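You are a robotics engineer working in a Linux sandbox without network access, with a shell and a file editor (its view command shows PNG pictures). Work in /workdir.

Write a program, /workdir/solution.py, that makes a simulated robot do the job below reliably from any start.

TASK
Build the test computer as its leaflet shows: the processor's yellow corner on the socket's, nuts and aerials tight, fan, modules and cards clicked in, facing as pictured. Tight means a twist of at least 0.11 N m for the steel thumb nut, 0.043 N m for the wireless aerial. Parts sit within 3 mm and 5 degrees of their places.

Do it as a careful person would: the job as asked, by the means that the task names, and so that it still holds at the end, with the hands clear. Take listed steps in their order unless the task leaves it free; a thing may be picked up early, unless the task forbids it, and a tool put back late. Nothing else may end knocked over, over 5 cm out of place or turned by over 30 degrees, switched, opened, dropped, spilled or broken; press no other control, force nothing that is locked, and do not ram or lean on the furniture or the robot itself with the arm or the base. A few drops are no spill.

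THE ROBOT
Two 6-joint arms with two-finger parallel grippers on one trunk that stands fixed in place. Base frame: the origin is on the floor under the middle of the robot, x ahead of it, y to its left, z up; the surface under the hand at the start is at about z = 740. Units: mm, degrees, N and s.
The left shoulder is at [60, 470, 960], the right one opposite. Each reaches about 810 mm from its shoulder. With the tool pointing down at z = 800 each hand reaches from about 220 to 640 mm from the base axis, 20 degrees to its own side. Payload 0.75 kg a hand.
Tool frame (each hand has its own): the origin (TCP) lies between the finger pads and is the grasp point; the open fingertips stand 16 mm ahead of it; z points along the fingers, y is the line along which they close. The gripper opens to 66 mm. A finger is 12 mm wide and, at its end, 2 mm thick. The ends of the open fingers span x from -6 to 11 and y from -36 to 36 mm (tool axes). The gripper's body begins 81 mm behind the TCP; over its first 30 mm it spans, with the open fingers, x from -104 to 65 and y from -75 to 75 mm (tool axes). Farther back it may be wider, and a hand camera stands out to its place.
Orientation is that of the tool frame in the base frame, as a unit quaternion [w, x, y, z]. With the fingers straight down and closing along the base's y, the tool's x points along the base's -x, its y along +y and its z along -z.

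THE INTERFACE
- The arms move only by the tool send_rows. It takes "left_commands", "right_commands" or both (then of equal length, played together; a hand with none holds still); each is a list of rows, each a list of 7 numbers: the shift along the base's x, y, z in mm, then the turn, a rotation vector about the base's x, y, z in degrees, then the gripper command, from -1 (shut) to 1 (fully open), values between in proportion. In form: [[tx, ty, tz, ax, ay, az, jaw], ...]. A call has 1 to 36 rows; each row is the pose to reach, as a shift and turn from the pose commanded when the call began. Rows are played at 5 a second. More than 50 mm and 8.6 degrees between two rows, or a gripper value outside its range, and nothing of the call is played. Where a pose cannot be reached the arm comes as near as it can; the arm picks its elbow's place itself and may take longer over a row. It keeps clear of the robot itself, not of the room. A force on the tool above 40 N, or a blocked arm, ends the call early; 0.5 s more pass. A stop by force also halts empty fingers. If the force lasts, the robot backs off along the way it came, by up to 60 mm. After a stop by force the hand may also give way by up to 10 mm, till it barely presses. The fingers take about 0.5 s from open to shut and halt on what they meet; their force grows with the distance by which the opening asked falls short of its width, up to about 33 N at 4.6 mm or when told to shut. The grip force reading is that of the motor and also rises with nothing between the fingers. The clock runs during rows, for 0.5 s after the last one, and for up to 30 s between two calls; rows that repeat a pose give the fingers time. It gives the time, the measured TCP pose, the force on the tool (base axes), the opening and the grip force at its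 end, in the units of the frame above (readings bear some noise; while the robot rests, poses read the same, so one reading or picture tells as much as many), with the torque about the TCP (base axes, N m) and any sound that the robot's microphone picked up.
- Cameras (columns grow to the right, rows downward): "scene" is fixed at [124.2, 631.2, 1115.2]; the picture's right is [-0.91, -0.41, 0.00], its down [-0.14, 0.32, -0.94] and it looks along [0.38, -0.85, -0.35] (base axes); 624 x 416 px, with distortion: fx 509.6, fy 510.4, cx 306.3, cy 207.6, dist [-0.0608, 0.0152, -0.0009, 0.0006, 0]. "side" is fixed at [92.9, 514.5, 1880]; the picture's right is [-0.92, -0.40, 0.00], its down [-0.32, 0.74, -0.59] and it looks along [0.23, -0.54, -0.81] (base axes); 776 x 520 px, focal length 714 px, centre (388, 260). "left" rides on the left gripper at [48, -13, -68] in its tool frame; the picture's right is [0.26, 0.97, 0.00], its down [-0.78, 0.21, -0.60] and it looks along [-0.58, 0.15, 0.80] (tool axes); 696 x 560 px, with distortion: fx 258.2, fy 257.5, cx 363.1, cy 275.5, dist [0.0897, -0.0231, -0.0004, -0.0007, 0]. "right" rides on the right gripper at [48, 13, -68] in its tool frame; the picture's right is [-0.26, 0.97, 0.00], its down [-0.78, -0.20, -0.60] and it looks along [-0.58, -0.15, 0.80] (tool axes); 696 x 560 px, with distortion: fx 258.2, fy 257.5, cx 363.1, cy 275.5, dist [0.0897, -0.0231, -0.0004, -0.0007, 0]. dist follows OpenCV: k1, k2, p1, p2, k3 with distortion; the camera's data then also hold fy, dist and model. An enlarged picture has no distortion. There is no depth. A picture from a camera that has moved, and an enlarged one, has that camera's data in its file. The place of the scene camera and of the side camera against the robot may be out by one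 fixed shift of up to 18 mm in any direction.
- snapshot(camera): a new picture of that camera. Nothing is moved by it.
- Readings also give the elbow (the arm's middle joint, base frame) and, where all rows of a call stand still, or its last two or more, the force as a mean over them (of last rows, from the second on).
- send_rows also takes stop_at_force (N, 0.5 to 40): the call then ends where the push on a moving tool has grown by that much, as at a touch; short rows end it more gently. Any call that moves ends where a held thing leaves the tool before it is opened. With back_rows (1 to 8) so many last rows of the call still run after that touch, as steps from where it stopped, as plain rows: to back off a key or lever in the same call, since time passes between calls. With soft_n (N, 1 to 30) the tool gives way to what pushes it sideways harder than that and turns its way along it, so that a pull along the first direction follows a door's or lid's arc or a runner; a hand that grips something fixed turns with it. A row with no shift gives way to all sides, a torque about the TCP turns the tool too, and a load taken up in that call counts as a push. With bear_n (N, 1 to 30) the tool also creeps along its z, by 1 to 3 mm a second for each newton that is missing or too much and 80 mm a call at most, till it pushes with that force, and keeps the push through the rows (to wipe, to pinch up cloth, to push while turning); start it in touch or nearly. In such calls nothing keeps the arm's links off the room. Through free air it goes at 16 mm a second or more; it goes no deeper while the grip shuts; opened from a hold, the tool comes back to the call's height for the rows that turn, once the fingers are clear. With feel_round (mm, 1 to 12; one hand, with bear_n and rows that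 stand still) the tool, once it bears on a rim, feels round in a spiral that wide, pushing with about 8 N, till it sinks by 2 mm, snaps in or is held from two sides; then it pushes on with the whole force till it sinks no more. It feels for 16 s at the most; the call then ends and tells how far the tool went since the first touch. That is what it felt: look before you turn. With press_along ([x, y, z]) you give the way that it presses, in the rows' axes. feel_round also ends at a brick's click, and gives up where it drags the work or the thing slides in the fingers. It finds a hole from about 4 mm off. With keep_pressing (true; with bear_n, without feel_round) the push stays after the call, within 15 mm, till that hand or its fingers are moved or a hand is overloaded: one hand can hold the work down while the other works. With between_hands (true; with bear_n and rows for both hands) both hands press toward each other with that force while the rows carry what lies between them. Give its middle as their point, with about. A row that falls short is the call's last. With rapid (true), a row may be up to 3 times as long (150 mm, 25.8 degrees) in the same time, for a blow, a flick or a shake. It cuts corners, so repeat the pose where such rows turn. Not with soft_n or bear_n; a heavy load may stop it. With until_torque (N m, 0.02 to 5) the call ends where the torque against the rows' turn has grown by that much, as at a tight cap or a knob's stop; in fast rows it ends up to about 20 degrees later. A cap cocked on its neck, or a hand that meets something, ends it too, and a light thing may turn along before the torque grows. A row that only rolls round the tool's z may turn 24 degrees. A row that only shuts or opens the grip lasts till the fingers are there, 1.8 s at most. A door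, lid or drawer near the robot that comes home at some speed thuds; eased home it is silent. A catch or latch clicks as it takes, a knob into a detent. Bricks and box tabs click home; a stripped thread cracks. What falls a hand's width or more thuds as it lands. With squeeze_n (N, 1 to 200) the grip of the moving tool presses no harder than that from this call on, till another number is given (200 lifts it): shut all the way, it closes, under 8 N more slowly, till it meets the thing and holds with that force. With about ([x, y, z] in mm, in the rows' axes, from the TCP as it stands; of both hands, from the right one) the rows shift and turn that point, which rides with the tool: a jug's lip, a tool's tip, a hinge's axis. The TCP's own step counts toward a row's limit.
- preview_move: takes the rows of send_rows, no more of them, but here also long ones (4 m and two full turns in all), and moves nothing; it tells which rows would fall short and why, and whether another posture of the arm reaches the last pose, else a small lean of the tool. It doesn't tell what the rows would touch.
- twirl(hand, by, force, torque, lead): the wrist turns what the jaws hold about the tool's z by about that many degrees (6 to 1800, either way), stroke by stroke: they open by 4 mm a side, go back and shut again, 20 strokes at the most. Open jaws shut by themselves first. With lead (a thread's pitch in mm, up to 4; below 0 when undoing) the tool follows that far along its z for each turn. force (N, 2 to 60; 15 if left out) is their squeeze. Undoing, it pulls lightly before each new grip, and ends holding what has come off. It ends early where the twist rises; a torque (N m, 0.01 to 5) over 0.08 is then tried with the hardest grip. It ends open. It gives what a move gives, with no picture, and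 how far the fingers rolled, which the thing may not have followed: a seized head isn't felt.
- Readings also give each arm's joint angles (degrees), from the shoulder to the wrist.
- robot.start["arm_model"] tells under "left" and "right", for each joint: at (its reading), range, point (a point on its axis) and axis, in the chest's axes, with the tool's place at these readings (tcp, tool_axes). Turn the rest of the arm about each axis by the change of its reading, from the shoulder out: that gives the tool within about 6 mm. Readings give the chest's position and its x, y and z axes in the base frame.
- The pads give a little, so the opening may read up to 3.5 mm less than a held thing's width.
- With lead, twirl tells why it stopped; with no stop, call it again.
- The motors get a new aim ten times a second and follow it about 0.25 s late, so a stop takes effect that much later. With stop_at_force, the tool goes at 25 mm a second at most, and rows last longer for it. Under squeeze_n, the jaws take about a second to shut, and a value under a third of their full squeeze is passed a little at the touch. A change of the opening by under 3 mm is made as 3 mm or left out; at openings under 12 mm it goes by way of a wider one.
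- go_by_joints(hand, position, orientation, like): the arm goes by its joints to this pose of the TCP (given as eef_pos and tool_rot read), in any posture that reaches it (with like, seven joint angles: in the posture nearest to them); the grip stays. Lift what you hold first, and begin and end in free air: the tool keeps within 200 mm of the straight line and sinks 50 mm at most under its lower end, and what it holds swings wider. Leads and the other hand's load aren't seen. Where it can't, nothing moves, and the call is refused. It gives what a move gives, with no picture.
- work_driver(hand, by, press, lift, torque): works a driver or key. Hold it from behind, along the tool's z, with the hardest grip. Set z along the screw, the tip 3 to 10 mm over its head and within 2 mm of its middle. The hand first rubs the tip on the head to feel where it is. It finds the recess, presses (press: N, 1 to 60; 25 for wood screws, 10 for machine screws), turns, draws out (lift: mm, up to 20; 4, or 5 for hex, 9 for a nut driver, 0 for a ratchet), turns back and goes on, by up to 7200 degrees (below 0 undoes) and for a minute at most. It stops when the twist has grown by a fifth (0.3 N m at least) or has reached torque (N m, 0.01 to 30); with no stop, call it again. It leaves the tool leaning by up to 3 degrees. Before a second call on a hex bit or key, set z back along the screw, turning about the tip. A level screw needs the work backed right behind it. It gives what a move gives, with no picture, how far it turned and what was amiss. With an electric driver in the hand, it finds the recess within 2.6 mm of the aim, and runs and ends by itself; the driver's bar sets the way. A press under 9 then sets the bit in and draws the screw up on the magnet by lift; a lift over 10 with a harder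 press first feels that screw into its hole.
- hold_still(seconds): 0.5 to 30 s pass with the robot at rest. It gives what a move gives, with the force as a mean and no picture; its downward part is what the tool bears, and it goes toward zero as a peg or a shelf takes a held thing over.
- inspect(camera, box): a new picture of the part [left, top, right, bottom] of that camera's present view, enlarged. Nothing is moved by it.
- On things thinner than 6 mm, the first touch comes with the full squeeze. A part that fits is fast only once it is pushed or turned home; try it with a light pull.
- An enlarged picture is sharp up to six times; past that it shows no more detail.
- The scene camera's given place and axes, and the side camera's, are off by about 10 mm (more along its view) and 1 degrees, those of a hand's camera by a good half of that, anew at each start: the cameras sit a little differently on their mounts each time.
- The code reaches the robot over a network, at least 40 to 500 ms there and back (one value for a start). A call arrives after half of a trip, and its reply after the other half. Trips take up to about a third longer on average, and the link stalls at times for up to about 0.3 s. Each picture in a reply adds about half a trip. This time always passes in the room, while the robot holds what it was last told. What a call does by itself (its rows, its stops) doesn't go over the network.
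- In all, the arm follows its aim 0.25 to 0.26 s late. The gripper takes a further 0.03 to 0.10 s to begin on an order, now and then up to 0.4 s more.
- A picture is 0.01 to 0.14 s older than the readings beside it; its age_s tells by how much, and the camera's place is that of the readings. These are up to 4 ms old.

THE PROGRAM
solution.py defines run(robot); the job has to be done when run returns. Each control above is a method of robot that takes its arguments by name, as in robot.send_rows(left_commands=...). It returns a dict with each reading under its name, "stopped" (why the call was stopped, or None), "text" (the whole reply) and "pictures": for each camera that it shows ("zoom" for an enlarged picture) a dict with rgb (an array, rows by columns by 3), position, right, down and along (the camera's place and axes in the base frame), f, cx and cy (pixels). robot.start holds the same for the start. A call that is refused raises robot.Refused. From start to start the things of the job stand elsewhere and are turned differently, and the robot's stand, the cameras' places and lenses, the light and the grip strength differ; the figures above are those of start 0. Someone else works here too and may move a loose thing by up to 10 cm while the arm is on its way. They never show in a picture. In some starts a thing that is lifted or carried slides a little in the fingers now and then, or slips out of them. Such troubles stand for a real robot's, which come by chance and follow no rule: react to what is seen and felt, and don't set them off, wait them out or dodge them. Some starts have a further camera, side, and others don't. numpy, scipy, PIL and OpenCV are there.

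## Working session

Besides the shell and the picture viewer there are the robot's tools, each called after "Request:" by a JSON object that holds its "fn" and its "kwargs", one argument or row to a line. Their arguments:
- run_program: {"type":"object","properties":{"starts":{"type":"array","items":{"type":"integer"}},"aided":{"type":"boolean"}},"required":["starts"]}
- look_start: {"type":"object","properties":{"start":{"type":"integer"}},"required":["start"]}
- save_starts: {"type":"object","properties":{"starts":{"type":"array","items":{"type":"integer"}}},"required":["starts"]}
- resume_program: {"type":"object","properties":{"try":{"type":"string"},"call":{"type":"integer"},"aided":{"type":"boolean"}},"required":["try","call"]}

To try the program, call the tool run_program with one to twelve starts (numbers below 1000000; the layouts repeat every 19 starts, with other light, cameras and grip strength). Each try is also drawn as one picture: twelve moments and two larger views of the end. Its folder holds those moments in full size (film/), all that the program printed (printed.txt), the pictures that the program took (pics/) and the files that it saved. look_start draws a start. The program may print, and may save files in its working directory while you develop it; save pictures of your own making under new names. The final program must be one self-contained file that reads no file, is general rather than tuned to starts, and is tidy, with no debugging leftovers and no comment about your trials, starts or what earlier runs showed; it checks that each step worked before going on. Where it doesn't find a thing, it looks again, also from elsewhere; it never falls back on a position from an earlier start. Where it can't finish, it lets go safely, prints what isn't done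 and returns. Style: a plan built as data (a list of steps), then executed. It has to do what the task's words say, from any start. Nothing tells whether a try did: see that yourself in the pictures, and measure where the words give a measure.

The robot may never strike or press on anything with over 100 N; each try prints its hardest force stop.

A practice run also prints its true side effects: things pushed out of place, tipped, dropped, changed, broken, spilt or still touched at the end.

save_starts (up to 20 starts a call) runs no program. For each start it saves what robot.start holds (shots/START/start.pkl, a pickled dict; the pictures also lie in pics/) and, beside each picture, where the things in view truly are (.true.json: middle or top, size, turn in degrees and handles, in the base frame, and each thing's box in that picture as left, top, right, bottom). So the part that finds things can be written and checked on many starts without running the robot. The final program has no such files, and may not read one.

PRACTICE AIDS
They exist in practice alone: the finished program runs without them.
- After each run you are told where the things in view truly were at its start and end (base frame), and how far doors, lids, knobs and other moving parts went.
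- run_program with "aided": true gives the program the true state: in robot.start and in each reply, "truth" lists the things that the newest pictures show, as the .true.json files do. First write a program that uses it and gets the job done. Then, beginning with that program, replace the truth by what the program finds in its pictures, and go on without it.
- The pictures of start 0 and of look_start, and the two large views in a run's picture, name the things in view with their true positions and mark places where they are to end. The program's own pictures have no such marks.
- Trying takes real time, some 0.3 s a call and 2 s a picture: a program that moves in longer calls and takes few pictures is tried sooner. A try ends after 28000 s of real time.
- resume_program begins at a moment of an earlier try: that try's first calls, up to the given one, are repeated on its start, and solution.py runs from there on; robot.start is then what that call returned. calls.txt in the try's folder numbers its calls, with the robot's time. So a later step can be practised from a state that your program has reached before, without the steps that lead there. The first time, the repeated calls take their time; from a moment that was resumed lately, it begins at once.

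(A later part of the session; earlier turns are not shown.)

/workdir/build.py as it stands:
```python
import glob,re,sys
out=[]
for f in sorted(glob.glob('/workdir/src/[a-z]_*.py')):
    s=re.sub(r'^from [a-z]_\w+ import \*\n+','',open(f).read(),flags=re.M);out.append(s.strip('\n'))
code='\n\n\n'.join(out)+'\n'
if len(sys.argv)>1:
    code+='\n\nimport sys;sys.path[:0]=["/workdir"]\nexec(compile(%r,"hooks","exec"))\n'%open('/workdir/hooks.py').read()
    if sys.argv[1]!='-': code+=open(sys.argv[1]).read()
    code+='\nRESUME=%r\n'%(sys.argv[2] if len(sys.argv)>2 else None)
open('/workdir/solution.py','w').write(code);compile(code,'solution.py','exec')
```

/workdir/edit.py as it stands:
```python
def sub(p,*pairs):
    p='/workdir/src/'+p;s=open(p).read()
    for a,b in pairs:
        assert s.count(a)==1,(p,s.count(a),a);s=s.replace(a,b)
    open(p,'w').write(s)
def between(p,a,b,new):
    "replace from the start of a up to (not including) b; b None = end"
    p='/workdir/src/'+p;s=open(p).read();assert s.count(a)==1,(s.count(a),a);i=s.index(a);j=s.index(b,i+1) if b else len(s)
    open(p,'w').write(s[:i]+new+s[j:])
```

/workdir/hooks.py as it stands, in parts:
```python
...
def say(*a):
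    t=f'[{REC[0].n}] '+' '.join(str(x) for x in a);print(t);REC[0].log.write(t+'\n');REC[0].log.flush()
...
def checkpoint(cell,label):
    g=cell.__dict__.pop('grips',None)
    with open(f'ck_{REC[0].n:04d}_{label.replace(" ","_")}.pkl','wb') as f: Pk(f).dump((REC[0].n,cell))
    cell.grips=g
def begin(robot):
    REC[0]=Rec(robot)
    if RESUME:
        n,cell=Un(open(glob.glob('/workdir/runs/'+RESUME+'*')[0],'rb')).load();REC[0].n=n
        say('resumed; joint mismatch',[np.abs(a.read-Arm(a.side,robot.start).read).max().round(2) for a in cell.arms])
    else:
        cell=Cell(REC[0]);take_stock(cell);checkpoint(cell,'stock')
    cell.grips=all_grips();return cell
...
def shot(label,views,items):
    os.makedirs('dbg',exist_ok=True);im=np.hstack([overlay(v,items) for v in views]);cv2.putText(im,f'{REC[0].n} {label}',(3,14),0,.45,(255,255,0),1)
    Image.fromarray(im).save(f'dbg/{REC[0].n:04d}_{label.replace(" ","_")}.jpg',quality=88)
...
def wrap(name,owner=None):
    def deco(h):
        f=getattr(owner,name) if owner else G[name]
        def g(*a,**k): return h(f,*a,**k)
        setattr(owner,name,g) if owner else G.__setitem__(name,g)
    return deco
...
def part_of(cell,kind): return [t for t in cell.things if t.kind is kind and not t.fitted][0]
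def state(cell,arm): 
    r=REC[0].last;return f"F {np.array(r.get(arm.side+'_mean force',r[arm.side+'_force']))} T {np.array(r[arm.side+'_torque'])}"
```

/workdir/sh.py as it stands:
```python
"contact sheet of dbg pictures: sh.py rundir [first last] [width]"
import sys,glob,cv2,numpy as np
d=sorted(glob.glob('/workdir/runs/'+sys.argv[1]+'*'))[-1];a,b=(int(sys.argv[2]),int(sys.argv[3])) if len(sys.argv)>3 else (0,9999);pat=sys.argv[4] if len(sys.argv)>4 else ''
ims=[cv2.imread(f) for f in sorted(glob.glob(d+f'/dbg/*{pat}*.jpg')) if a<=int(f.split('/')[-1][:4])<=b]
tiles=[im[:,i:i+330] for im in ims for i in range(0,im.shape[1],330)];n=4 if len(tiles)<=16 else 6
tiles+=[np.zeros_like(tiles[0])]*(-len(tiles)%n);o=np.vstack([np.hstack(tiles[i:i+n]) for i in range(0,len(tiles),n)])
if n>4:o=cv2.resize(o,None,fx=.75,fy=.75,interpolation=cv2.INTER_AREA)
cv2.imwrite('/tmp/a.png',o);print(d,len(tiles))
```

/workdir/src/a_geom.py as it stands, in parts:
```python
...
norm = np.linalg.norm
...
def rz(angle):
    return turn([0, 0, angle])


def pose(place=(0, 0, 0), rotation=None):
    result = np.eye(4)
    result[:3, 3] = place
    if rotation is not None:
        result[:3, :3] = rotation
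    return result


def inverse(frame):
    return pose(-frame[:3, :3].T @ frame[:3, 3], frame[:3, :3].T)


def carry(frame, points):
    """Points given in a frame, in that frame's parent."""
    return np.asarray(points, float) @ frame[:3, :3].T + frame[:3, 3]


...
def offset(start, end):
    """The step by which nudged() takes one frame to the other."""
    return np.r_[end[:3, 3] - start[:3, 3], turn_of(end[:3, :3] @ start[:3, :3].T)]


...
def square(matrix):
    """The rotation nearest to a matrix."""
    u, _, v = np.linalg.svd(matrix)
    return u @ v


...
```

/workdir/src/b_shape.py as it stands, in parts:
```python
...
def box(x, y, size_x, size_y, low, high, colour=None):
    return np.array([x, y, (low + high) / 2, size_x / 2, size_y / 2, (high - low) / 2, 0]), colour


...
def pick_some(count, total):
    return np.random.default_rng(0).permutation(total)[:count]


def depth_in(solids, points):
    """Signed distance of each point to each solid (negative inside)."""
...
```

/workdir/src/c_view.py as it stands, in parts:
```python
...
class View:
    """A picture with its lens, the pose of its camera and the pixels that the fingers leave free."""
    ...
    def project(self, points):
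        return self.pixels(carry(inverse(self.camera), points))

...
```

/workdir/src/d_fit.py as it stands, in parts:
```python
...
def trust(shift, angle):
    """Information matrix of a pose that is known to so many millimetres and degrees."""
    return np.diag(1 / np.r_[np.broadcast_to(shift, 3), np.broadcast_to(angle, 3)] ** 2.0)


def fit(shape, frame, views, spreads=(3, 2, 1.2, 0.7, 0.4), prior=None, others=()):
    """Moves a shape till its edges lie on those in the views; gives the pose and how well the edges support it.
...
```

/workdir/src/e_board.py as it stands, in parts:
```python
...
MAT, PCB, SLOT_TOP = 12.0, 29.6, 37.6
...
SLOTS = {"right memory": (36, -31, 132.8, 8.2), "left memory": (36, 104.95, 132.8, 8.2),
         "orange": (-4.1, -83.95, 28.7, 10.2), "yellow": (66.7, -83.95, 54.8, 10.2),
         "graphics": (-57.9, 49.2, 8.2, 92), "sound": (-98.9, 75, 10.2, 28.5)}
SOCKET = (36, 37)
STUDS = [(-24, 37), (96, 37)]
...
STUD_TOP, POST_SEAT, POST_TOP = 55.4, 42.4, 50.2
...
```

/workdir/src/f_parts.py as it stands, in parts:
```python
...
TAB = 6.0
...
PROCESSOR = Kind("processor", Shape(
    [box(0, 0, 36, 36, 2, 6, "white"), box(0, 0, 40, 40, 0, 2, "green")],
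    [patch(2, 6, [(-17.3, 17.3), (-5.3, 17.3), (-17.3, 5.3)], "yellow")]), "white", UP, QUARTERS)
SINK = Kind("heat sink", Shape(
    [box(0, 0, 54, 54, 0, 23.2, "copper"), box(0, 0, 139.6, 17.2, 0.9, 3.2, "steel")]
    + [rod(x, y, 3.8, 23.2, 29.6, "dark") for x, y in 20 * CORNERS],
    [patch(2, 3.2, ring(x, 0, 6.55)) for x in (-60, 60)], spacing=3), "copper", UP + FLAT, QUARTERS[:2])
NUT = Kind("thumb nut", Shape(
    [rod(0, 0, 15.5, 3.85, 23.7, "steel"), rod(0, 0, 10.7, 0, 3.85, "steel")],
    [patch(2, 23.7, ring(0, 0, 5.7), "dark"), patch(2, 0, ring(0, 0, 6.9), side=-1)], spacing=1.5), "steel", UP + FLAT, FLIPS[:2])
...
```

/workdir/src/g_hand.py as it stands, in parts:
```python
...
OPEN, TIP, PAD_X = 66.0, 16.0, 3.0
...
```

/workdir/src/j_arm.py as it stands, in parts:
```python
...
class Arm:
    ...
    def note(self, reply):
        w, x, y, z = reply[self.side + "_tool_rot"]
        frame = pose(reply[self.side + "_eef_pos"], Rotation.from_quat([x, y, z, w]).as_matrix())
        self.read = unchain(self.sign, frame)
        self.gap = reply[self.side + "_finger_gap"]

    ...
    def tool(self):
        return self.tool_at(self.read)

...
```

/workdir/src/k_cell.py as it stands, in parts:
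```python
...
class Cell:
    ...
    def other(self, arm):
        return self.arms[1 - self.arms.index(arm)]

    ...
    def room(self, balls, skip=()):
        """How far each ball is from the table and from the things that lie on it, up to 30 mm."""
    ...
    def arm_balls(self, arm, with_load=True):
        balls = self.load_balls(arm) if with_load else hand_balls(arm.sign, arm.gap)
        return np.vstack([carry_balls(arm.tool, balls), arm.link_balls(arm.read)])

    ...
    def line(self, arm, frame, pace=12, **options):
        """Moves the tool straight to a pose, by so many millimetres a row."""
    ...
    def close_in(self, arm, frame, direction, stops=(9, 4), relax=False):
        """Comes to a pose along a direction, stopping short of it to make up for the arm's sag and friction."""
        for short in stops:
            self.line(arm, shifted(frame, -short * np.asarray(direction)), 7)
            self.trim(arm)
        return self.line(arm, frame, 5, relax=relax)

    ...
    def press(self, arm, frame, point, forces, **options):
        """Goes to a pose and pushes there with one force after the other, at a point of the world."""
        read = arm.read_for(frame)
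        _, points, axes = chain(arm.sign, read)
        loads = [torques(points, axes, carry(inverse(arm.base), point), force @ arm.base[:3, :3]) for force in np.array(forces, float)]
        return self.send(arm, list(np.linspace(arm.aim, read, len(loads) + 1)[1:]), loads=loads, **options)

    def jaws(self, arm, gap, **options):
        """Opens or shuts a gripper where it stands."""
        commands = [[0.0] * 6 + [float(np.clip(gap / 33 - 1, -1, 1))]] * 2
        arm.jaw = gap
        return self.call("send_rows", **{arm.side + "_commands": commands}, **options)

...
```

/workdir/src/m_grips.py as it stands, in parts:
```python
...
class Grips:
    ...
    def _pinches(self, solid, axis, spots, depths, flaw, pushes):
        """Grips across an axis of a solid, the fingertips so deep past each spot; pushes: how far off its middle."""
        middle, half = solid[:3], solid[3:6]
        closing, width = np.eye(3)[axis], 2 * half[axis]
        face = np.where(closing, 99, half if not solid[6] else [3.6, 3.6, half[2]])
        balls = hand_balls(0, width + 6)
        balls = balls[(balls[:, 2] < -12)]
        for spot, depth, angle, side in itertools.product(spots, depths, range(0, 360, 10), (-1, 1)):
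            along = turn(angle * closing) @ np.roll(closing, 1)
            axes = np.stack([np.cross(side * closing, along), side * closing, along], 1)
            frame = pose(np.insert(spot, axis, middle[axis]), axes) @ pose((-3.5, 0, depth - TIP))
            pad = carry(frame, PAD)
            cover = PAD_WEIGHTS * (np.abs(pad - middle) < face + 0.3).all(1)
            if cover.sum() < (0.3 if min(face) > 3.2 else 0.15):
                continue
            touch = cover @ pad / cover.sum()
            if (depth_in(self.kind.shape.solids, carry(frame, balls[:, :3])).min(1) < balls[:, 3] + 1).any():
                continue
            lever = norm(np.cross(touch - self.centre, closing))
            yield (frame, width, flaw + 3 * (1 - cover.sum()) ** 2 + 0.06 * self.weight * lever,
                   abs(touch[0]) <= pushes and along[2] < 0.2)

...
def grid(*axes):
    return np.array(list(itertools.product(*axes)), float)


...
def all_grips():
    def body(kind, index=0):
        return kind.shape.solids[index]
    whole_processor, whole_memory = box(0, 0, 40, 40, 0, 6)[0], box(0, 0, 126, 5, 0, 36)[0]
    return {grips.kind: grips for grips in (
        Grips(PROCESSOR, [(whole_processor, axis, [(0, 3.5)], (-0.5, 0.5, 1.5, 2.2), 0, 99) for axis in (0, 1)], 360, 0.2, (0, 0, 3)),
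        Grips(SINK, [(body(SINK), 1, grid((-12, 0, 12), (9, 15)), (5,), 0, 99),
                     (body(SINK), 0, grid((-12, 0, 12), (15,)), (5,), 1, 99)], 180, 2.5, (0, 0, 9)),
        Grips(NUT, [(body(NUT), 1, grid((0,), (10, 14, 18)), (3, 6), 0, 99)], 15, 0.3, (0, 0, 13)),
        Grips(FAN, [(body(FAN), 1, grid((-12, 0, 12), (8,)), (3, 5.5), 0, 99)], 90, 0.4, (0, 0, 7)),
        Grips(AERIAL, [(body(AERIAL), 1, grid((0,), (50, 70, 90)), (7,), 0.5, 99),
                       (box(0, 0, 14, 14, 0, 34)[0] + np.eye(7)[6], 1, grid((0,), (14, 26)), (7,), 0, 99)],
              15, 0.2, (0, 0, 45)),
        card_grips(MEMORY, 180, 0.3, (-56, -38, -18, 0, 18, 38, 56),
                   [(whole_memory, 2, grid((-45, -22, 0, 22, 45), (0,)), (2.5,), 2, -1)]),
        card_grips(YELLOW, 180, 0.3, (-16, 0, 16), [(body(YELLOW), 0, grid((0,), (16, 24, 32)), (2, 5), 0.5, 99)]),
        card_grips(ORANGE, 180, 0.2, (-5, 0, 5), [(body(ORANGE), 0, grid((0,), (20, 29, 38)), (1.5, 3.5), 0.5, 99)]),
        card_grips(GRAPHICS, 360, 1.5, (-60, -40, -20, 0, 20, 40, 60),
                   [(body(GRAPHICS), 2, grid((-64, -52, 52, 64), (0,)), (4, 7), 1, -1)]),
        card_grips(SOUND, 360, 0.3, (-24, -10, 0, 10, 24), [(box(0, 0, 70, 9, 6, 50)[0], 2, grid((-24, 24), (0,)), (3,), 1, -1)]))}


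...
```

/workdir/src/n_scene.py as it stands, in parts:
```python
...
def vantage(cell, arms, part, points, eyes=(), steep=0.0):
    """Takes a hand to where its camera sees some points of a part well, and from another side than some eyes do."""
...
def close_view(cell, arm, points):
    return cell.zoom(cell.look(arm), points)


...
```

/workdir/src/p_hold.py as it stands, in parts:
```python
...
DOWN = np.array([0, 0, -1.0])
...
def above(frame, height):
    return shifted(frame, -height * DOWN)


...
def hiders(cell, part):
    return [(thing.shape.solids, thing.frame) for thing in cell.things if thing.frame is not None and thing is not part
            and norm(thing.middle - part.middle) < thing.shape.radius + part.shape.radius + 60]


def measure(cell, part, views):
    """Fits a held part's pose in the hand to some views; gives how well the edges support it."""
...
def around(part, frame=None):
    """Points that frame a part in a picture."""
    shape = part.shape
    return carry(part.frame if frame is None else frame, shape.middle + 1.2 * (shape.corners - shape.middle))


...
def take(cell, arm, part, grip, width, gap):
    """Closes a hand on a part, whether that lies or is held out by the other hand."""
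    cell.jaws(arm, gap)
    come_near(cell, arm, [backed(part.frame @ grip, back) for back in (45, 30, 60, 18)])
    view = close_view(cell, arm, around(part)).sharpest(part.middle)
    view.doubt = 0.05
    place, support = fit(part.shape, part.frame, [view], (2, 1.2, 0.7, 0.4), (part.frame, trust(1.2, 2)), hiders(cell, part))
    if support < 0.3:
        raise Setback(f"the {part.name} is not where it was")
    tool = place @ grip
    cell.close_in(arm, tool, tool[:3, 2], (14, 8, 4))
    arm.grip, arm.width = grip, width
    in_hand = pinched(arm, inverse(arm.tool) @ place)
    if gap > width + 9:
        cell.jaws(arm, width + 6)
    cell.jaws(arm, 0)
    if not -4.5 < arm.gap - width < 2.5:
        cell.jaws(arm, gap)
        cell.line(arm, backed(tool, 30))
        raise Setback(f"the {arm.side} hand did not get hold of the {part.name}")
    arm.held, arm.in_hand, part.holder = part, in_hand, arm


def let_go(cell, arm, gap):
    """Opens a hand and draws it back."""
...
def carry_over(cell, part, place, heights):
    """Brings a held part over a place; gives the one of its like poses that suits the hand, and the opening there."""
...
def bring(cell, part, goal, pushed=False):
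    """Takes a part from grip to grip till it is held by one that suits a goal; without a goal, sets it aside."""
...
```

View /tmp/a.png

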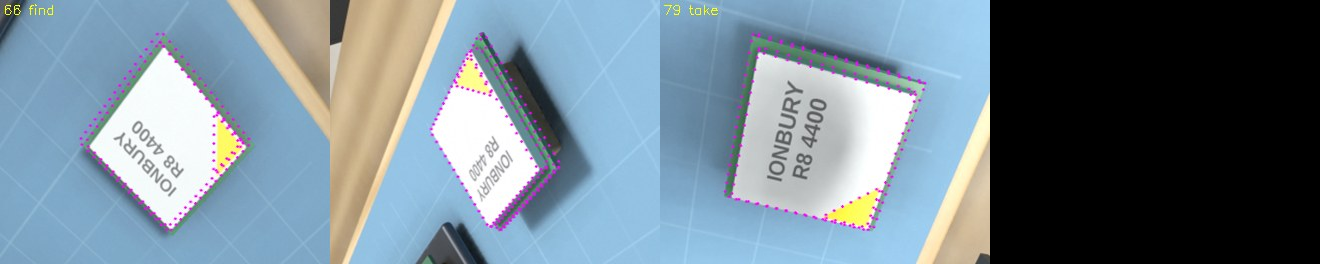

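```bash
cd /workdir && cat > t.py <<'EOF'
from edit import *
sub('m_grips.py',
 ("""            lever = norm(""","""            if depth_in(self.kind.shape.solids, carry(frame, tips)).min() < 0.4:
                continue
            lever = norm("""),
 ("""        balls = balls[(balls[:, 2] < -12)]
""","""        balls, tips = balls[balls[:, 2] < -12], grid((-1.4, 8.4), (-width / 2 - 1, width / 2 + 1), (TIP,))
"""),
 ("""    whole_processor, whole_memory = box(0, 0, 40, 40, 0, 6)[0], box(0, 0, 126, 5, 0, 36)[0]
""","""    whole_memory = box(0, 0, 126, 5, 0, 36)[0]
"""),
 ("""[(whole_processor, axis, [(0, 3.5)], (-0.5, 0.5, 1.5, 2.2), 0, 99) for axis in (0, 1)], 360, 0.2, (0, 0, 3))""",
  """[(body(PROCESSOR), axis, [(0, 4)], (-2.5, -1.6, -0.7, 0.2, 1.1), 0, 99) for axis in (0, 1)],
              360, 0.2, (0, 0, 3))"""))
sub('p_hold.py',
 ("""    if not -4.5 < arm.gap - width < 2.5:
        cell.jaws(arm, gap)""","""    if not -4.5 < arm.gap - width < 4:
        cell.jaws(arm, gap)"""),
 ("""    arm.held, arm.in_hand, part.holder = part, in_hand, arm
""","""    arm.held, arm.in_hand, arm.width, part.holder = part, in_hand, max(width, arm.gap), arm
"""))
EOF
./py t.py && ./py -c "
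from m_grips import *
g=all_grips()
print({k.name:len(v.frames) for k,v in g.items()})
p=g[PROCESSOR]
for f,fl in list(zip(p.frames,p.flaws))[:len(p.frames)//2:2]:
    tips=carry(f,[(-1.4,0,16),(8.4,0,16)]);print(round(np.degrees(np.arccos(-f[2,2]))),tips[:,2].round(1),round(fl,2),end=' | ')
"
cat >> hooks.py <<'EOF'
@wrap('jaws',Cell)
def _(f,cell,arm,gap,**k):
    r=f(cell,arm,gap,**k)
    if gap==0: say('  shut',arm.side,f'gap {arm.gap:.1f} force',r[arm.side+'_finger_force'])
    return r
EOF
cat > exp.py <<'EOF'
def slot(k): x,y,a,b=SLOTS[k];return pose((x,y,SLOT_TOP-TAB),rz(0 if a>b else -90))
def hover(cell,part,goal,entry):
    arm=part.holder;place,gap=carry_over(cell,part,goal,(entry+12,entry+18,entry+8))
    low=part.shape.points[part.shape.points[:,2]<8];pts=carry(part.frame,low[pick_some(8,len(low))])
    obs=vantage(cell,[cell.other(arm)],part,pts,[(arm.tool@arm.eye)[:3,3]],-0.5)
    v=close_view(cell,arm,around(part));measure(cell,part,[v]);own=part.frame
    if obs: measure(cell,part,[v,close_view(cell,obs,around(part))]);say('  own vs both',offset(own,part.frame))
    return place,gap,obs
def peek(cell,obs,part,X,label):
    v=close_view(cell,obs,around(part,X));Y,s=fit(part.shape,X,[v.close or v],(1.5,1,.5,.3),(X,trust(1,2)),hiders(cell,part));shot(label,[v.close or v],[(part.shape,Y)]);say('  peek',label,f'{s:.2f}',offset(X,Y))
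def insert(cell,kind,goal,entry,forces):
    part=part_of(cell,kind);bring(cell,part,goal,True);arm=part.holder;checkpoint(cell,'held '+part.name)
    place,gap,obs=hover(cell,part,goal,entry);tool=place@inverse(arm.in_hand)
    for k in range(4):
        cell.close_in(arm,above(tool,entry+1),DOWN,(7,3.5));o=offset(above(place,entry+1),part.frame);say('  at entry',o,state(cell,arm))
        if norm(o[:2])<.45: break
    checkpoint(cell,'entry '+part.name)
    for h in np.arange(entry-2,0,-4.):
        cell.line(arm,above(tool,h),4);say('  lowered to',h,offset(place,part.frame),state(cell,arm))
    cell.line(arm,tool,4);say('  lowered',offset(place,part.frame),state(cell,arm))
    for F in forces:
        cell.heard='';cell.press(arm,tool,place[:3,3],[F*DOWN]*4);say('  push',F,offset(place,part.frame),state(cell,arm),'gap',arm.gap)
        if 'snap' in cell.heard: break
    cell.press(arm,tool,place[:3,3],[0*DOWN]*3);let_go(cell,arm,gap);part.frame=place;part.fitted=True
    if obs: peek(cell,obs,part,place,'after')
    checkpoint(cell,'done '+part.name)
def run(robot):
    cell=begin(robot)
    insert(cell,PROCESSOR,pose((*SOCKET,33.6)),3,(2,));insert(cell,SINK,pose((*SOCKET,39.6)),15,(2,))
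    part=part_of(cell,NUT);goal=pose((*STUDS[0],STUD_TOP));bring(cell,part,goal);checkpoint(cell,'held nut')
    hover(cell,part,goal,0);checkpoint(cell,'hover nut')
EOF
./py build.py exp.py 020_start9/ck_0060
```

```text
{'processor': 380, 'heat sink': 620, 'thumb nut': 432, 'fan': 432, 'aerial': 342, 'memory stick': 1184, 'yellow module': 864, 'orange module': 864, 'graphics card': 1162, 'sound card': 848}
90 [ 8.9 -0.9] 0.83 | 100 [ 8.4 -1.3] 1.06 | 110 [ 7.7 -1.5] 1.56 | 120 [ 7.  -1.5] 1.54 | 130 [ 6.1 -1.4] 1.33 | 140 [ 5.2 -1.1] 1.86 | 150 [ 4.3 -0.6] 1.86 | 150 [-0.6  4.3] 1.86 | 140 [-1.1  5.2] 1.86 | 130 [-1.4  6.1] 1.33 | 120 [-1.5  7. ] 1.54 | 110 [-1.5  7.7] 1.56 | 100 [-1.3  8.4] 1.06 | 90 [-0.9  8.9] 0.83 | 40 [2.8 9.1] 1.86 | 30 [3.7 8.6] 1.86 | 20 [4.7 8. ] 2.22 | 20 [8.  4.7] 2.22 | 30 [8.6 3.7] 1.86 | 40 [9.1 2.8] 1.86 | 90 [ 8.9 -0.9] 0.82 | 100 [ 8.5 -1.1] 1.05 | 110 [ 8.1 -1.2] 1.15 | 120 [ 7.4 -1. ] 1.05 | 130 [ 6.7 -0.8] 1.32 | 130 [-0.8  6.7] 1.32 | 120 [-1.   7.4] 1.05 | 110 [-1.2  8.1] 1.15 | 100 [-1.1  8.5] 1.05 | 90 [-0.9  8.9] 0.82 | 80 [-0.5  9.1] 1.05 | 30 [2.9 7.8] 1.86 | 20 [3.8 7.2] 1.52 | 10 [4.7 6.4] 1.84 | 0 [5.6 5.6] 1.5 | 10 [6.4 4.7] 1.84 | 20 [7.2 3.8] 1.52 | 30 [7.8 2.9] 1.86 | 80 [ 9.1 -0.5] 1.05 | 90 [ 8.9 -0.9] 0.81 | 100 [ 8.7 -0.9] 1.04 | 110 [ 8.4 -0.8] 1.14 | 120 [ 7.9 -0.6] 1.31 | 170 [4.2 2.5] 1.19 | 180 [3.3 3.3] 1.47 | 170 [2.5 4.2] 1.19 | 120 [-0.6  7.9] 1.31 | 110 [-0.8  8.4] 1.14 | 100 [-0.9  8.7] 1.04 | 90 [-0.9  8.9] 0.81 | 80 [-0.7  8.9] 1.04 | 20 [3.  6.3] 1.21 | 10 [3.8 5.5] 1.2 | 0 [4.7 4.7] 1.49 | 10 [5.5 3.8] 1.2 | 20 [6.3 3. ] 1.21 | 80 [ 8.9 -0.7] 1.04 | 90 [ 8.9 -0.9] 0.8 | 100 [ 8.9 -0.8] 1.03 | 110 [ 8.7 -0.5] 1.03 | 160 [5.9 2.5] 0.69 | 170 [5.  3.3] 0.69 | 180 [4.2 4.2] 0.48 | 170 [3.3 5. ] 0.69 | 160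 [2.5 5.9] 0.69 | 110 [-0.5  8.7] 1.03 | 100 [-0.8  8.9] 1.03 | 90 [-0.9  8.9] 0.8 | 80 [-0.9  8.8] 1.03 | 70 [-0.7  8.5] 1.03 | 10 [3.  4.7] 0.7 | 0 [3.8 3.8] 0.5 | 10 [4.7 3. ] 0.7 | 70 [ 8.5 -0.7] 1.03 | 80 [ 8.8 -0.9] 1.03 | 90 [ 8.9 -0.9] 0.79 | 100 [ 9.  -0.6] 0.93 | 150 [7.4 2.5] 0.76 | 160 [6.7 3.4] 0.56 | 170 [5.9 4.2] 0.49 | 180 [5.1 5.1] 0.49 | 170 [4.2 5.9] 0.49 | 160 [3.4 6.7] 0.56 | 150 [2.5 7.4] 0.76 | 100 [-0.6  9. ] 0.93 | 90 [-0.9  8.9] 0.79 | 80 [-1.   8.6] 0.94 | 70 [-1.   8.2] 1.02 | 60 [-0.8  7.7] 0.94 | 50 [-0.5  7. ] 1.02 | 0 [2.9 2.9] 0.49 | 50 [ 7.  -0.5] 1.02 | 60 [ 7.7 -0.8] 0.94 | 70 [ 8.2 -1. ] 1.02 | 80 [ 8.6 -1. ] 0.94 | 
```

Request:
{"fn": "resume_program", "kwargs": {
  "try": "020_start9",
  "call": 60
}}

```text
start 9: the program crashed; ended at 348 s after 128 calls; force stops 1, the hardest at 40 N; side effects: pc nut1 is still touched; picture: runs/021_start9/film.png
truly, at the start (base frame, mm): processor middle [320.0, 280.0, 765.0], turned -90.0 degrees; copper heat sink middle [419.0, 459.0, 763.0], turned -14.0 degrees; steel thumb nut middle [258.0, 341.0, 747.0], turned -152.0 degrees; steel thumb nut middle [606.0, 294.0, 748.0], turned 167.0 degrees; cooler fan middle [558.0, 489.0, 747.0], turned -113.0 degrees; red memory stick middle [495.0, -105.0, 773.0], turned -90.0 degrees; red memory stick middle [495.0, -150.0, 773.0], turned -90.0 degrees; yellow power module middle [596.0, -202.0, 747.0], turned -1.0 degrees; orange drive module middle [450.0, -215.0, 778.0], turned -90.0 degrees; graphics card middle [563.0, -297.0, 755.0], turned -165.0 degrees; blue sound card middle [315.0, -172.0, 780.0], turned -90.0 degrees; wireless aerial middle [540.0, 400.0, 803.0], turned -90.0 degrees; wireless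 aerial middle [485.0, 345.0, 803.0], turned -90.0 degrees; test bench mainboard middle [440.0, 80.0, 774.0], turned -90.0 degrees; computer parts board middle [425.0, 80.0, 751.0], turned -90.0 degrees
truly, at the end (base frame, mm): processor middle [476.0, 117.0, 776.0], turned -89.0 degrees; copper heat sink middle [475.0, 118.0, 794.0], turned 90.0 degrees; steel thumb nut middle [258.0, 341.0, 747.0], turned -152.0 degrees; steel thumb nut middle [420.0, 121.0, 831.0], turned 138.0 degrees; cooler fan middle [558.0, 489.0, 747.0], turned -113.0 degrees; red memory stick middle [495.0, -105.0, 773.0], turned -90.0 degrees; red memory stick middle [495.0, -150.0, 773.0], turned -90.0 degrees; yellow power module middle [596.0, -202.0, 747.0], turned -1.0 degrees; orange drive module middle [450.0, -215.0, 778.0], turned -90.0 degrees; graphics card middle [563.0, -297.0, 755.0], turned -165.0 degrees; blue sound card middle [315.0, -172.0, 780.0], turned -90.0 degrees; wireless aerial middle [540.0, 400.0, 803.0], turned -90.0 degrees; wireless aerial middle [485.0, 345.0, 803.0], turned -90.0 degrees; test bench mainboard middle [440.0, 80.0, 774.0], turned -90.0 degrees; computer parts board middle [425.0, 80.0, 751.0], turned -90.0 degrees; test computer leaflet middle [743.0, 85.0, 873.0], turned -94.0 degrees
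[140]   lowered [ 0.42 -1.24  3.95 -0.09 -0.28 -0.02] F [-0.82  0.56  1.  ] T [0.1  0.17 0.  ]
[141]   push 2 [-1.24  0.56 -0.5   0.25  0.18 -0.13] F [-3.71  3.13 -0.69] T [-0.08 -0.13 -0.04] gap 53.9
[146]   peek after 0.56 [-0.1   0.46 -0.37 -0.15  0.09 -0.01]
[155]   find thumb nut 0.47 [165.96 212.62   7.36] tilt 90.9 moved 1.8 108
[155]   plan thumb nut left hand over 1.0s 10.2 L:hand over R:set in
[165]   shut left gap 14.8 force 33.1
[165]   take thumb nut left tilt 18 open 36 sup 0.62 refit [-0.34  0.89  0.51  0.17  0.74 -0.02] gap 14.8/15.5 miss [-0.45 -0.17 -0.74  0.01  0.32 -0.3 ]
[168]   measure thumb nut sup 0.69 gap 14.8 change [ 1.54  0.05 -1.96 -0.27  0.21 -0.73] doubt [0.7]
[168]   plan thumb nut left hand over 0.9s 9.0 L:hand over R:set in
[171]   measure thumb nut sup 0.67 gap 14.8 change [ 0.14 -0.06 -0.41 -0.04  0.02 -0.18] doubt [0.7]
[181]   shut right gap 14.8 force 32.4
[181]   take thumb nut right tilt 58 open 26 sup 0.53 refit [-1.15 -0.29 -0.28 -0.35 -0.37  0.49] gap 14.8/15.5 miss [ 0.74  0.22 -0.38 -0.15  0.17  0.09]
[185]   measure thumb nut sup 0.72 gap 14.8 change [-1.35  0.19 -2.14  0.27  1.33 -0.36] doubt [0.15]
[185]   plan thumb nut right set in 0.0s 0.8
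[188]    >> send_rows stops so far: 1, the hardest at 40 N / stopped in row 8 (left hand): the force on the tool passed its limit at 40 N (the readings are from after the stop); the commanded pose is now the measured one
Traceback (most recent call last):
  File "solution.py", line 2144, in run
    hover(cell,part,goal,0);checkpoint(cell,'hover nut')
    ~~~~~^^^^^^^^^^^^^^^^^^
  File "solution.py", line 2118, in hover
    obs=vantage(cell,[cell.other(arm)],part,pts,[(arm.tool@arm.eye)[:3,3]],-0.5)
  File "solution.py", line 1711, in vantage
    cell.follow(arm, way)
    ~~~~~~~~~~~^^^^^^^^^^
  File "solution.py", line 1308, in follow
    self.send(arm, reads + reads[-1:] * 2, relax=True)
    ~~~~~~~~~^^^^^^^^^^^^^^^^^^^^^^^^^^^^^^^^^^^^^^^^^
  File "solution.py", line 1217, in send
    raise Setback(f"the {arm.side} arm was stopped: {reply['stopped']}")
<run_path>.Setback: the left arm was stopped: stopped in row 8 (left hand): the force on the tool passed its limit at 40 N (the readings are from after the stop); the commanded pose is now the measured one
```

```bash
cd /workdir && cut -c1-230 runs/021_start9/log.txt | head -50; ./py sh.py 021_start9
```

```text
[60] resumed; joint mismatch [np.float64(0.03), np.float64(0.08)]
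[66]   find processor 0.48 [-119.82  198.19   23.48] tilt 0.3 moved 1.9 1
[66]   plan processor left set in 0.0s 1.5
[77]   shut left gap 34.8 force 32.8
[77]   take processor left tilt 1 open 56 sup 0.50 refit [-0.39 -0.12  0.25  0.62  0.14 -0.  ] gap 34.8/36.0 miss [-0.42  0.74 -0.99  0.2  -0.01  0.02]
[80]   measure processor sup 0.68 gap 34.8 change [-1.43  0.08 -0.3  -0.91  1.53 -0.13] doubt [0.7]
[80]   plan processor left set in 0.0s 0.7
[84]   measure processor sup 0.67 gap 34.8 change [-0.31 -0.03 -0.11  0.24 -0.75  0.15] doubt [0.15]
[86]   measure processor sup 0.56 gap 34.8 change [ 0.25 -0.01 -0.6   0.64  0.18 -0.02] doubt [0.15, 0.15]
[86]   own vs both [ 0.08 -0.28  0.59 -0.18 -0.64  0.01]
[89]   at entry [-0.7  -0.21  0.63  0.07  0.17  0.04] F [-1.57  1.47  1.69] T [ 0.07  0.09 -0.01]
[92]   at entry [-0.02  0.37  0.6  -0.01 -0.07  0.04] F [-2.43  2.    0.55] T [-0.15 -0.05 -0.01]
[93]   lowered to 1.0 [-0.27  0.62  3.02  0.16  0.09  0.05] F [-1.48  1.44  1.54] T [0.08 0.14 0.03]
[94]   lowered [-0.37  0.72  2.82  0.16  0.09  0.05] F [-1.43  1.15  1.79] T [ 0.05  0.1  -0.05]
[95]   push 2 [-0.37  0.47  1.22 -0.01  0.09 -0.11] F [-2.59  1.84  2.41] T [ 0.06 -0.02  0.02] gap 34.8
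[100]   peek after 0.67 [-0.04  0.02 -0.57  0.34 -0.21  0.67]
[106]   find heat sink 0.44 [-21.1  378.65  22.47] tilt 6.5 moved 1.0 2
[106]   plan heat sink left set in 0.0s 0.3
[115]   shut left gap 53.9 force 33.4
[115]   take heat sink left tilt 7 open 66 sup 0.62 refit [ 0.16  0.08  0.1  -0.31  0.34 -0.05] gap 53.9/54.0 miss [-0.62 -0.74 -0.53 -0.17  0.41  0.46]
[117]   measure heat sink sup 0.56 gap 53.9 change [ 0.24  0.11 -0.92  0.32  0.37  0.27] doubt [0.7]
[117]   plan heat sink left set in 0.0s 0.1
[121]   measure heat sink sup 0.59 gap 53.9 change [-0.68 -0.51  0.57  0.31 -0.42 -0.09] doubt [0.15]
[123]   measure heat sink sup 0.56 gap 53.9 change [ 0.23 -0.09 -0.4   0.12 -0.04  0.03] doubt [0.15, 0.15]
[123]   own vs both [ 0.22  0.11  0.4   0.12  0.04 -0.03]
[126]   at entry [-1.19  0.71 -1.3   0.35  0.19 -0.27] F [-3.84  3.16  0.28] T [0.01 0.11 0.03]
[129]   at entry [-0.42  0.24  1.37  0.12 -0.04 -0.05] F [-2.98  2.71 -0.73] T [0.1  0.08 0.02]
[132]   at entry [ 0.96 -0.49  2.35  0.01 -0.27 -0.05] F [ 2.27 -1.89 -1.37] T [ 0.14  0.08 -0.01]
[135]   at entry [ 1.2  -1.01  4.63 -0.33 -0.39  0.06] F [ 1.38 -0.87 -0.12] T [0.09 0.09 0.01]
[136]   lowered to 13.0 [ 1.2  -0.85 17.73 -0.22 -0.39  0.07] F [ 1.02 -0.8  -0.19] T [0.15 0.12 0.  ]
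[137]   lowered to 9.0 [ 0.29 -0.99 12.94 -0.1  -0.28 -0.03] F [-1.09  0.26  0.13] T [ 0.09  0.13 -0.03]
[138]   lowered to 5.0 [ 0.3  -1.27  8.74 -0.09 -0.28 -0.03] F [-1.01  0.44  0.84] T [0.14 0.2  0.  ]
[139]   lowered to 1.0 [ 0.31 -0.85  5.15 -0.09 -0.28 -0.02] F [-0.89  0.48  0.53] T [0.07 0.16 0.  ]
[140]   lowered [ 0.42 -1.24  3.95 -0.09 -0.28 -0.02] F [-0.82  0.56  1.  ] T [0.1  0.17 0.  ]
[141]   push 2 [-1.24  0.56 -0.5   0.25  0.18 -0.13] F [-3.71  3.13 -0.69] T [-0.08 -0.13 -0.04] gap 53.9
[146]   peek after 0.56 [-0.1   0.46 -0.37 -0.15  0.09 -0.01]
[155]   find thumb nut 0.47 [165.96 212.62   7.36] tilt 90.9 moved 1.8 108
[155]   plan thumb nut left hand over 1.0s 10.2 L:hand over R:set in
[165]   shut left gap 14.8 force 33.1
[165]   take thumb nut left tilt 18 open 36 sup 0.62 refit [-0.34  0.89  0.51  0.17  0.74 -0.02] gap 14.8/15.5 miss [-0.45 -0.17 -0.74  0.01  0.32 -0.3 ]
[168]   measure thumb nut sup 0.69 gap 14.8 change [ 1.54  0.05 -1.96 -0.27  0.21 -0.73] doubt [0.7]
[168]   plan thumb nut left hand over 0.9s 9.0 L:hand over R:set in
[171]   measure thumb nut sup 0.67 gap 14.8 change [ 0.14 -0.06 -0.41 -0.04  0.02 -0.18] doubt [0.7]
[181]   shut right gap 14.8 force 32.4
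[181]   take thumb nut right tilt 58 open 26 sup 0.53 refit [-1.15 -0.29 -0.28 -0.35 -0.37  0.49] gap 14.8/15.5 miss [ 0.74  0.22 -0.38 -0.15  0.17  0.09]
[185]   measure thumb nut sup 0.72 gap 14.8 change [-1.35  0.19 -2.14  0.27  1.33 -0.36] doubt [0.15]
[185]   plan thumb nut right set in 0.0s 0.8
[188]    >> send_rows stops so far: 1, the hardest at 40 N / stopped in row 8 (left hand): the force on the tool passed its limit at 40 N (the readings are from after the stop); the commanded pose is now the measured one
/workdir/runs/021_start9 24
```

View /tmp/a.png

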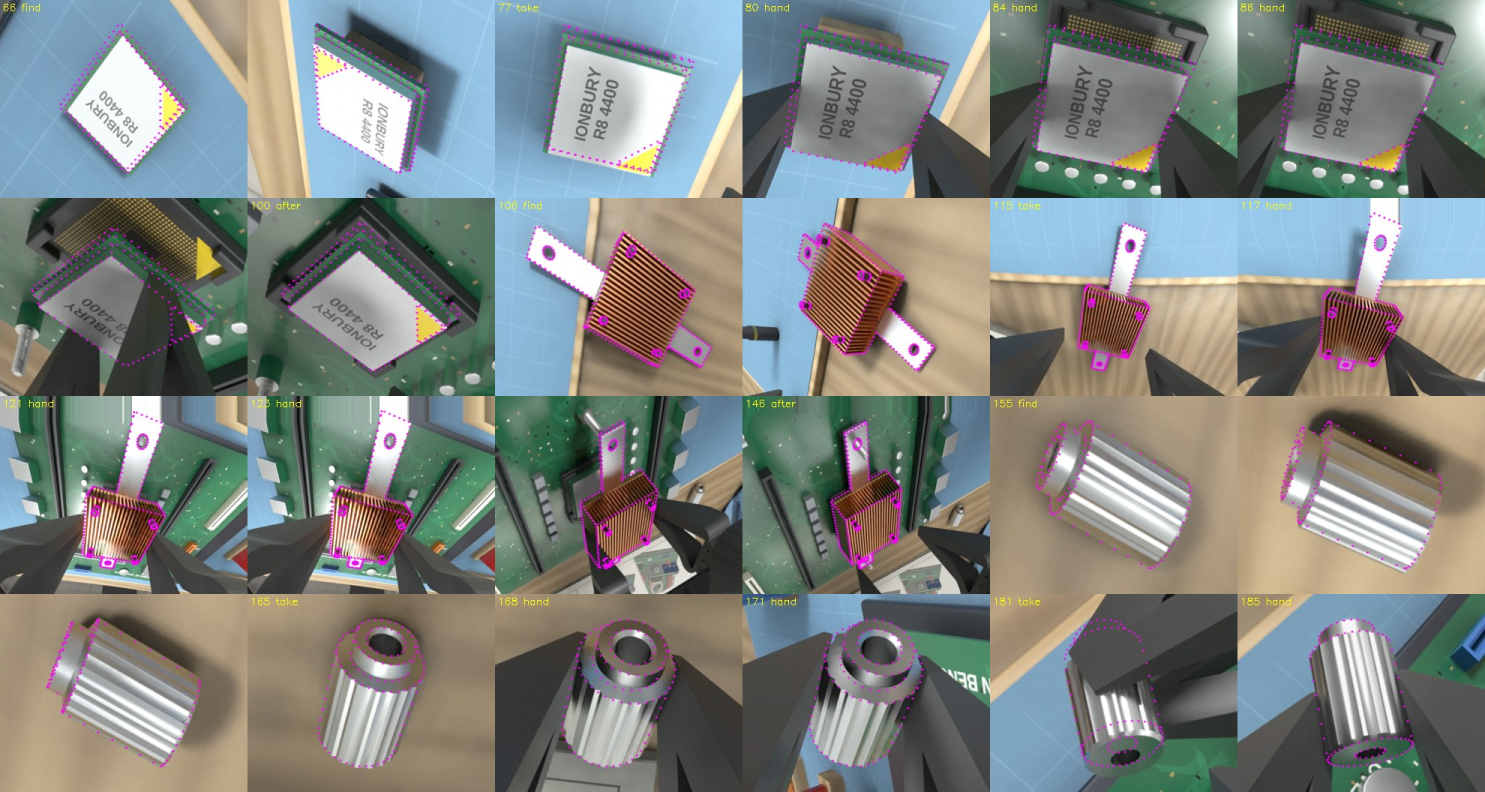

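View /workdir/runs/021_start9/film.png

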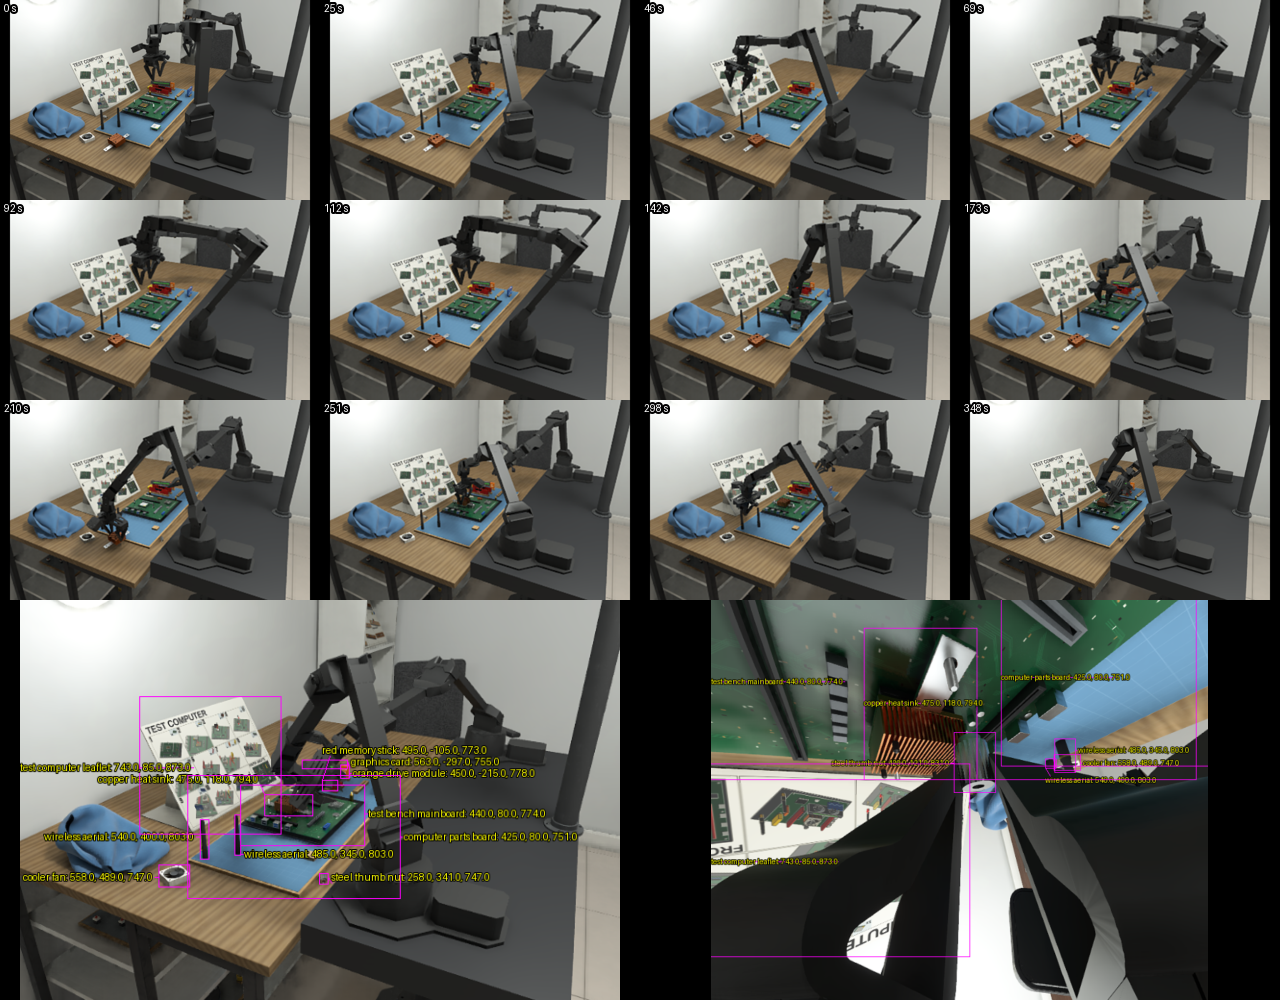

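```bash
cd /workdir && ls runs/021_start9/ | grep ck_; cat > exp.py <<'EOF'
def run(robot):
    cell=begin(robot);L,R=cell.arms
    for a in cell.arms: a.note(robot.start)
    R.held.frame=R.tool@R.in_hand
    say('L',L.read,L.tool[:3,3],L.tool[:3,2],L.tool[:3,0]);say('R',R.read,R.tool[:3,3],R.tool[:3,2],R.tool[:3,0])
    a,b=cell.arm_balls(L),cell.arm_balls(R);d=cdist(a[:,:3],b[:,:3])-a[:,3:]-b[:,3];i,j=np.unravel_index(d.argmin(),d.shape)
    say('gap',d.min(),'L ball in tool',carry(inverse(L.tool),a[i,:3]),a[i,3],'R ball in tool',carry(inverse(R.tool),b[j,:3]),b[j,3])
    r=cell.room(a);say('room',r.min(),a[r.argmin()]);say(robot.start['text'])
    ims=[]
    for cam in ('scene','side'):
        try:
            p=robot.snapshot(camera=cam)['pictures'][cam];C=pose(p['position'],square(np.stack([p[k] for k in('right','down','along')],1)));v=View(p,C)
            u=v.project(carry(inverse(L.base),L.tool[:3,3]-80*L.tool[:3,2]));h=np.array([130,87]);u=np.clip(u,h,v.size-h-1)
            ims.append(cv2.resize(robot.inspect(camera=cam,box=np.r_[u-h,u+h].astype(int).tolist())['pictures']['zoom']['rgb'],(720,480)))
        except Exception as e: say(e)
    Image.fromarray(np.hstack(ims)).save('/tmp/a.png')
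EOF
./py build.py exp.py 021_start9/ck_0185
```

```text
ck_0080_held_processor.pkl
ck_0092_entry_processor.pkl
ck_0100_done_processor.pkl
ck_0117_held_heat_sink.pkl
ck_0135_entry_heat_sink.pkl
ck_0146_done_heat_sink.pkl
ck_0185_held_nut.pkl
```

Request:
{"fn": "resume_program", "kwargs": {
  "try": "021_start9",
  "call": 188
}}

```text
start 9: the program ran to its end; ended at 350 s after 4 calls; force stops 1, the hardest at 40 N; side effects: pc nut1 is still touched; picture: runs/022_start9/film.png
truly, at the start (base frame, mm): processor middle [320.0, 280.0, 765.0], turned -90.0 degrees; copper heat sink middle [419.0, 459.0, 763.0], turned -14.0 degrees; steel thumb nut middle [258.0, 341.0, 747.0], turned -152.0 degrees; steel thumb nut middle [606.0, 294.0, 748.0], turned 167.0 degrees; cooler fan middle [558.0, 489.0, 747.0], turned -113.0 degrees; red memory stick middle [495.0, -105.0, 773.0], turned -90.0 degrees; red memory stick middle [495.0, -150.0, 773.0], turned -90.0 degrees; yellow power module middle [596.0, -202.0, 747.0], turned -1.0 degrees; orange drive module middle [450.0, -215.0, 778.0], turned -90.0 degrees; graphics card middle [563.0, -297.0, 755.0], turned -165.0 degrees; blue sound card middle [315.0, -172.0, 780.0], turned -90.0 degrees; wireless aerial middle [540.0, 400.0, 803.0], turned -90.0 degrees; wireless aerial middle [485.0, 345.0, 803.0], turned -90.0 degrees; test bench mainboard middle [440.0, 80.0, 774.0], turned -90.0 degrees; computer parts board middle [425.0, 80.0, 751.0], turned -90.0 degrees
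truly, at the end (base frame, mm): processor middle [476.0, 117.0, 776.0], turned -89.0 degrees; copper heat sink middle [475.0, 118.0, 794.0], turned 90.0 degrees; steel thumb nut middle [258.0, 341.0, 747.0], turned -152.0 degrees; steel thumb nut middle [420.0, 121.0, 831.0], turned 138.0 degrees; cooler fan middle [558.0, 489.0, 747.0], turned -113.0 degrees; red memory stick middle [495.0, -105.0, 773.0], turned -90.0 degrees; red memory stick middle [495.0, -150.0, 773.0], turned -90.0 degrees; yellow power module middle [596.0, -202.0, 747.0], turned -1.0 degrees; orange drive module middle [450.0, -215.0, 778.0], turned -90.0 degrees; graphics card middle [563.0, -297.0, 755.0], turned -165.0 degrees; blue sound card middle [315.0, -172.0, 780.0], turned -90.0 degrees; wireless aerial middle [540.0, 400.0, 803.0], turned -90.0 degrees; wireless aerial middle [485.0, 345.0, 803.0], turned -90.0 degrees; test bench mainboard middle [440.0, 80.0, 774.0], turned -90.0 degrees; computer parts board middle [425.0, 80.0, 751.0], turned -90.0 degrees; test computer leaflet middle [743.0, 85.0, 873.0], turned -94.0 degrees
[185] resumed; joint mismatch [np.float64(11.45), np.float64(99.21)]
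[185] L [ 29.98  26.88 111.3   65.41  60.8  -44.58] [-108.25   52.64  120.77] [-0.37 -0.73 -0.58] [-0.87  0.48 -0.05]
[185] R [ 62.99  52.14  57.55 -23.38  29.48  38.68] [-24.65  36.24 106.97] [ 0.47  0.48 -0.74] [-0.54 -0.5  -0.67]
[185] gap 3.1682961202044133 L ball in tool [-10.28 -27.32 -34.99] 9.958936047543208 R ball in tool [ -16.   53. -101.] 27.0
[185] room -84.78068817640656 [-373.36  390.06  219.44   45.  ]
[185] time_s: 347.6
left_eef_pos: [327.0, 132.9, 856.1]
left_tool_rot: [-0.084, 0.234, 0.865, -0.436]
left_force: [-0.8, 4.4, -0.7]
left_torque: [-0.09, 0.1, -0.13]
left_finger_gap: 25.3
left_finger_force: 0.1
left_joint angles: [30.0, 26.9, 0.0, 111.3, 65.4, 60.8, -44.6]
left_elbow: [222.9, 375.9, 1201.2]
right_eef_pos: [407.7, 126.3, 852.5]
right_tool_rot: [0.336, -0.321, 0.87, 0.167]
right_force: [-0.4, -4.4, -0.1]
right_torque: [0.29, 0.09, 0.19]
right_finger_gap: 14.8
right_finger_force: 33.2
right_joint angles: [63.0, 52.1, 0.0, 57.6, -23.1, 29.4, 38.4]
right_elbow: [184.0, -227.0, 1097.2]
left joints allow a turn about the tool's z of: [130.0, -220.0]
chest position: [0.1, 0.1, 960.1]
chest axes: [[1.0, 0.0001, 0.0], [-0.0001, 1.0, 0.0], [0.0, 0.0, 1.0]]
stops so far: 1, the hardest at 40 N
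stopped in row 8 (left hand): the force on the tool passed its limit at 40 N (the readings are from after the stop); the commanded pose is now the measured one
```

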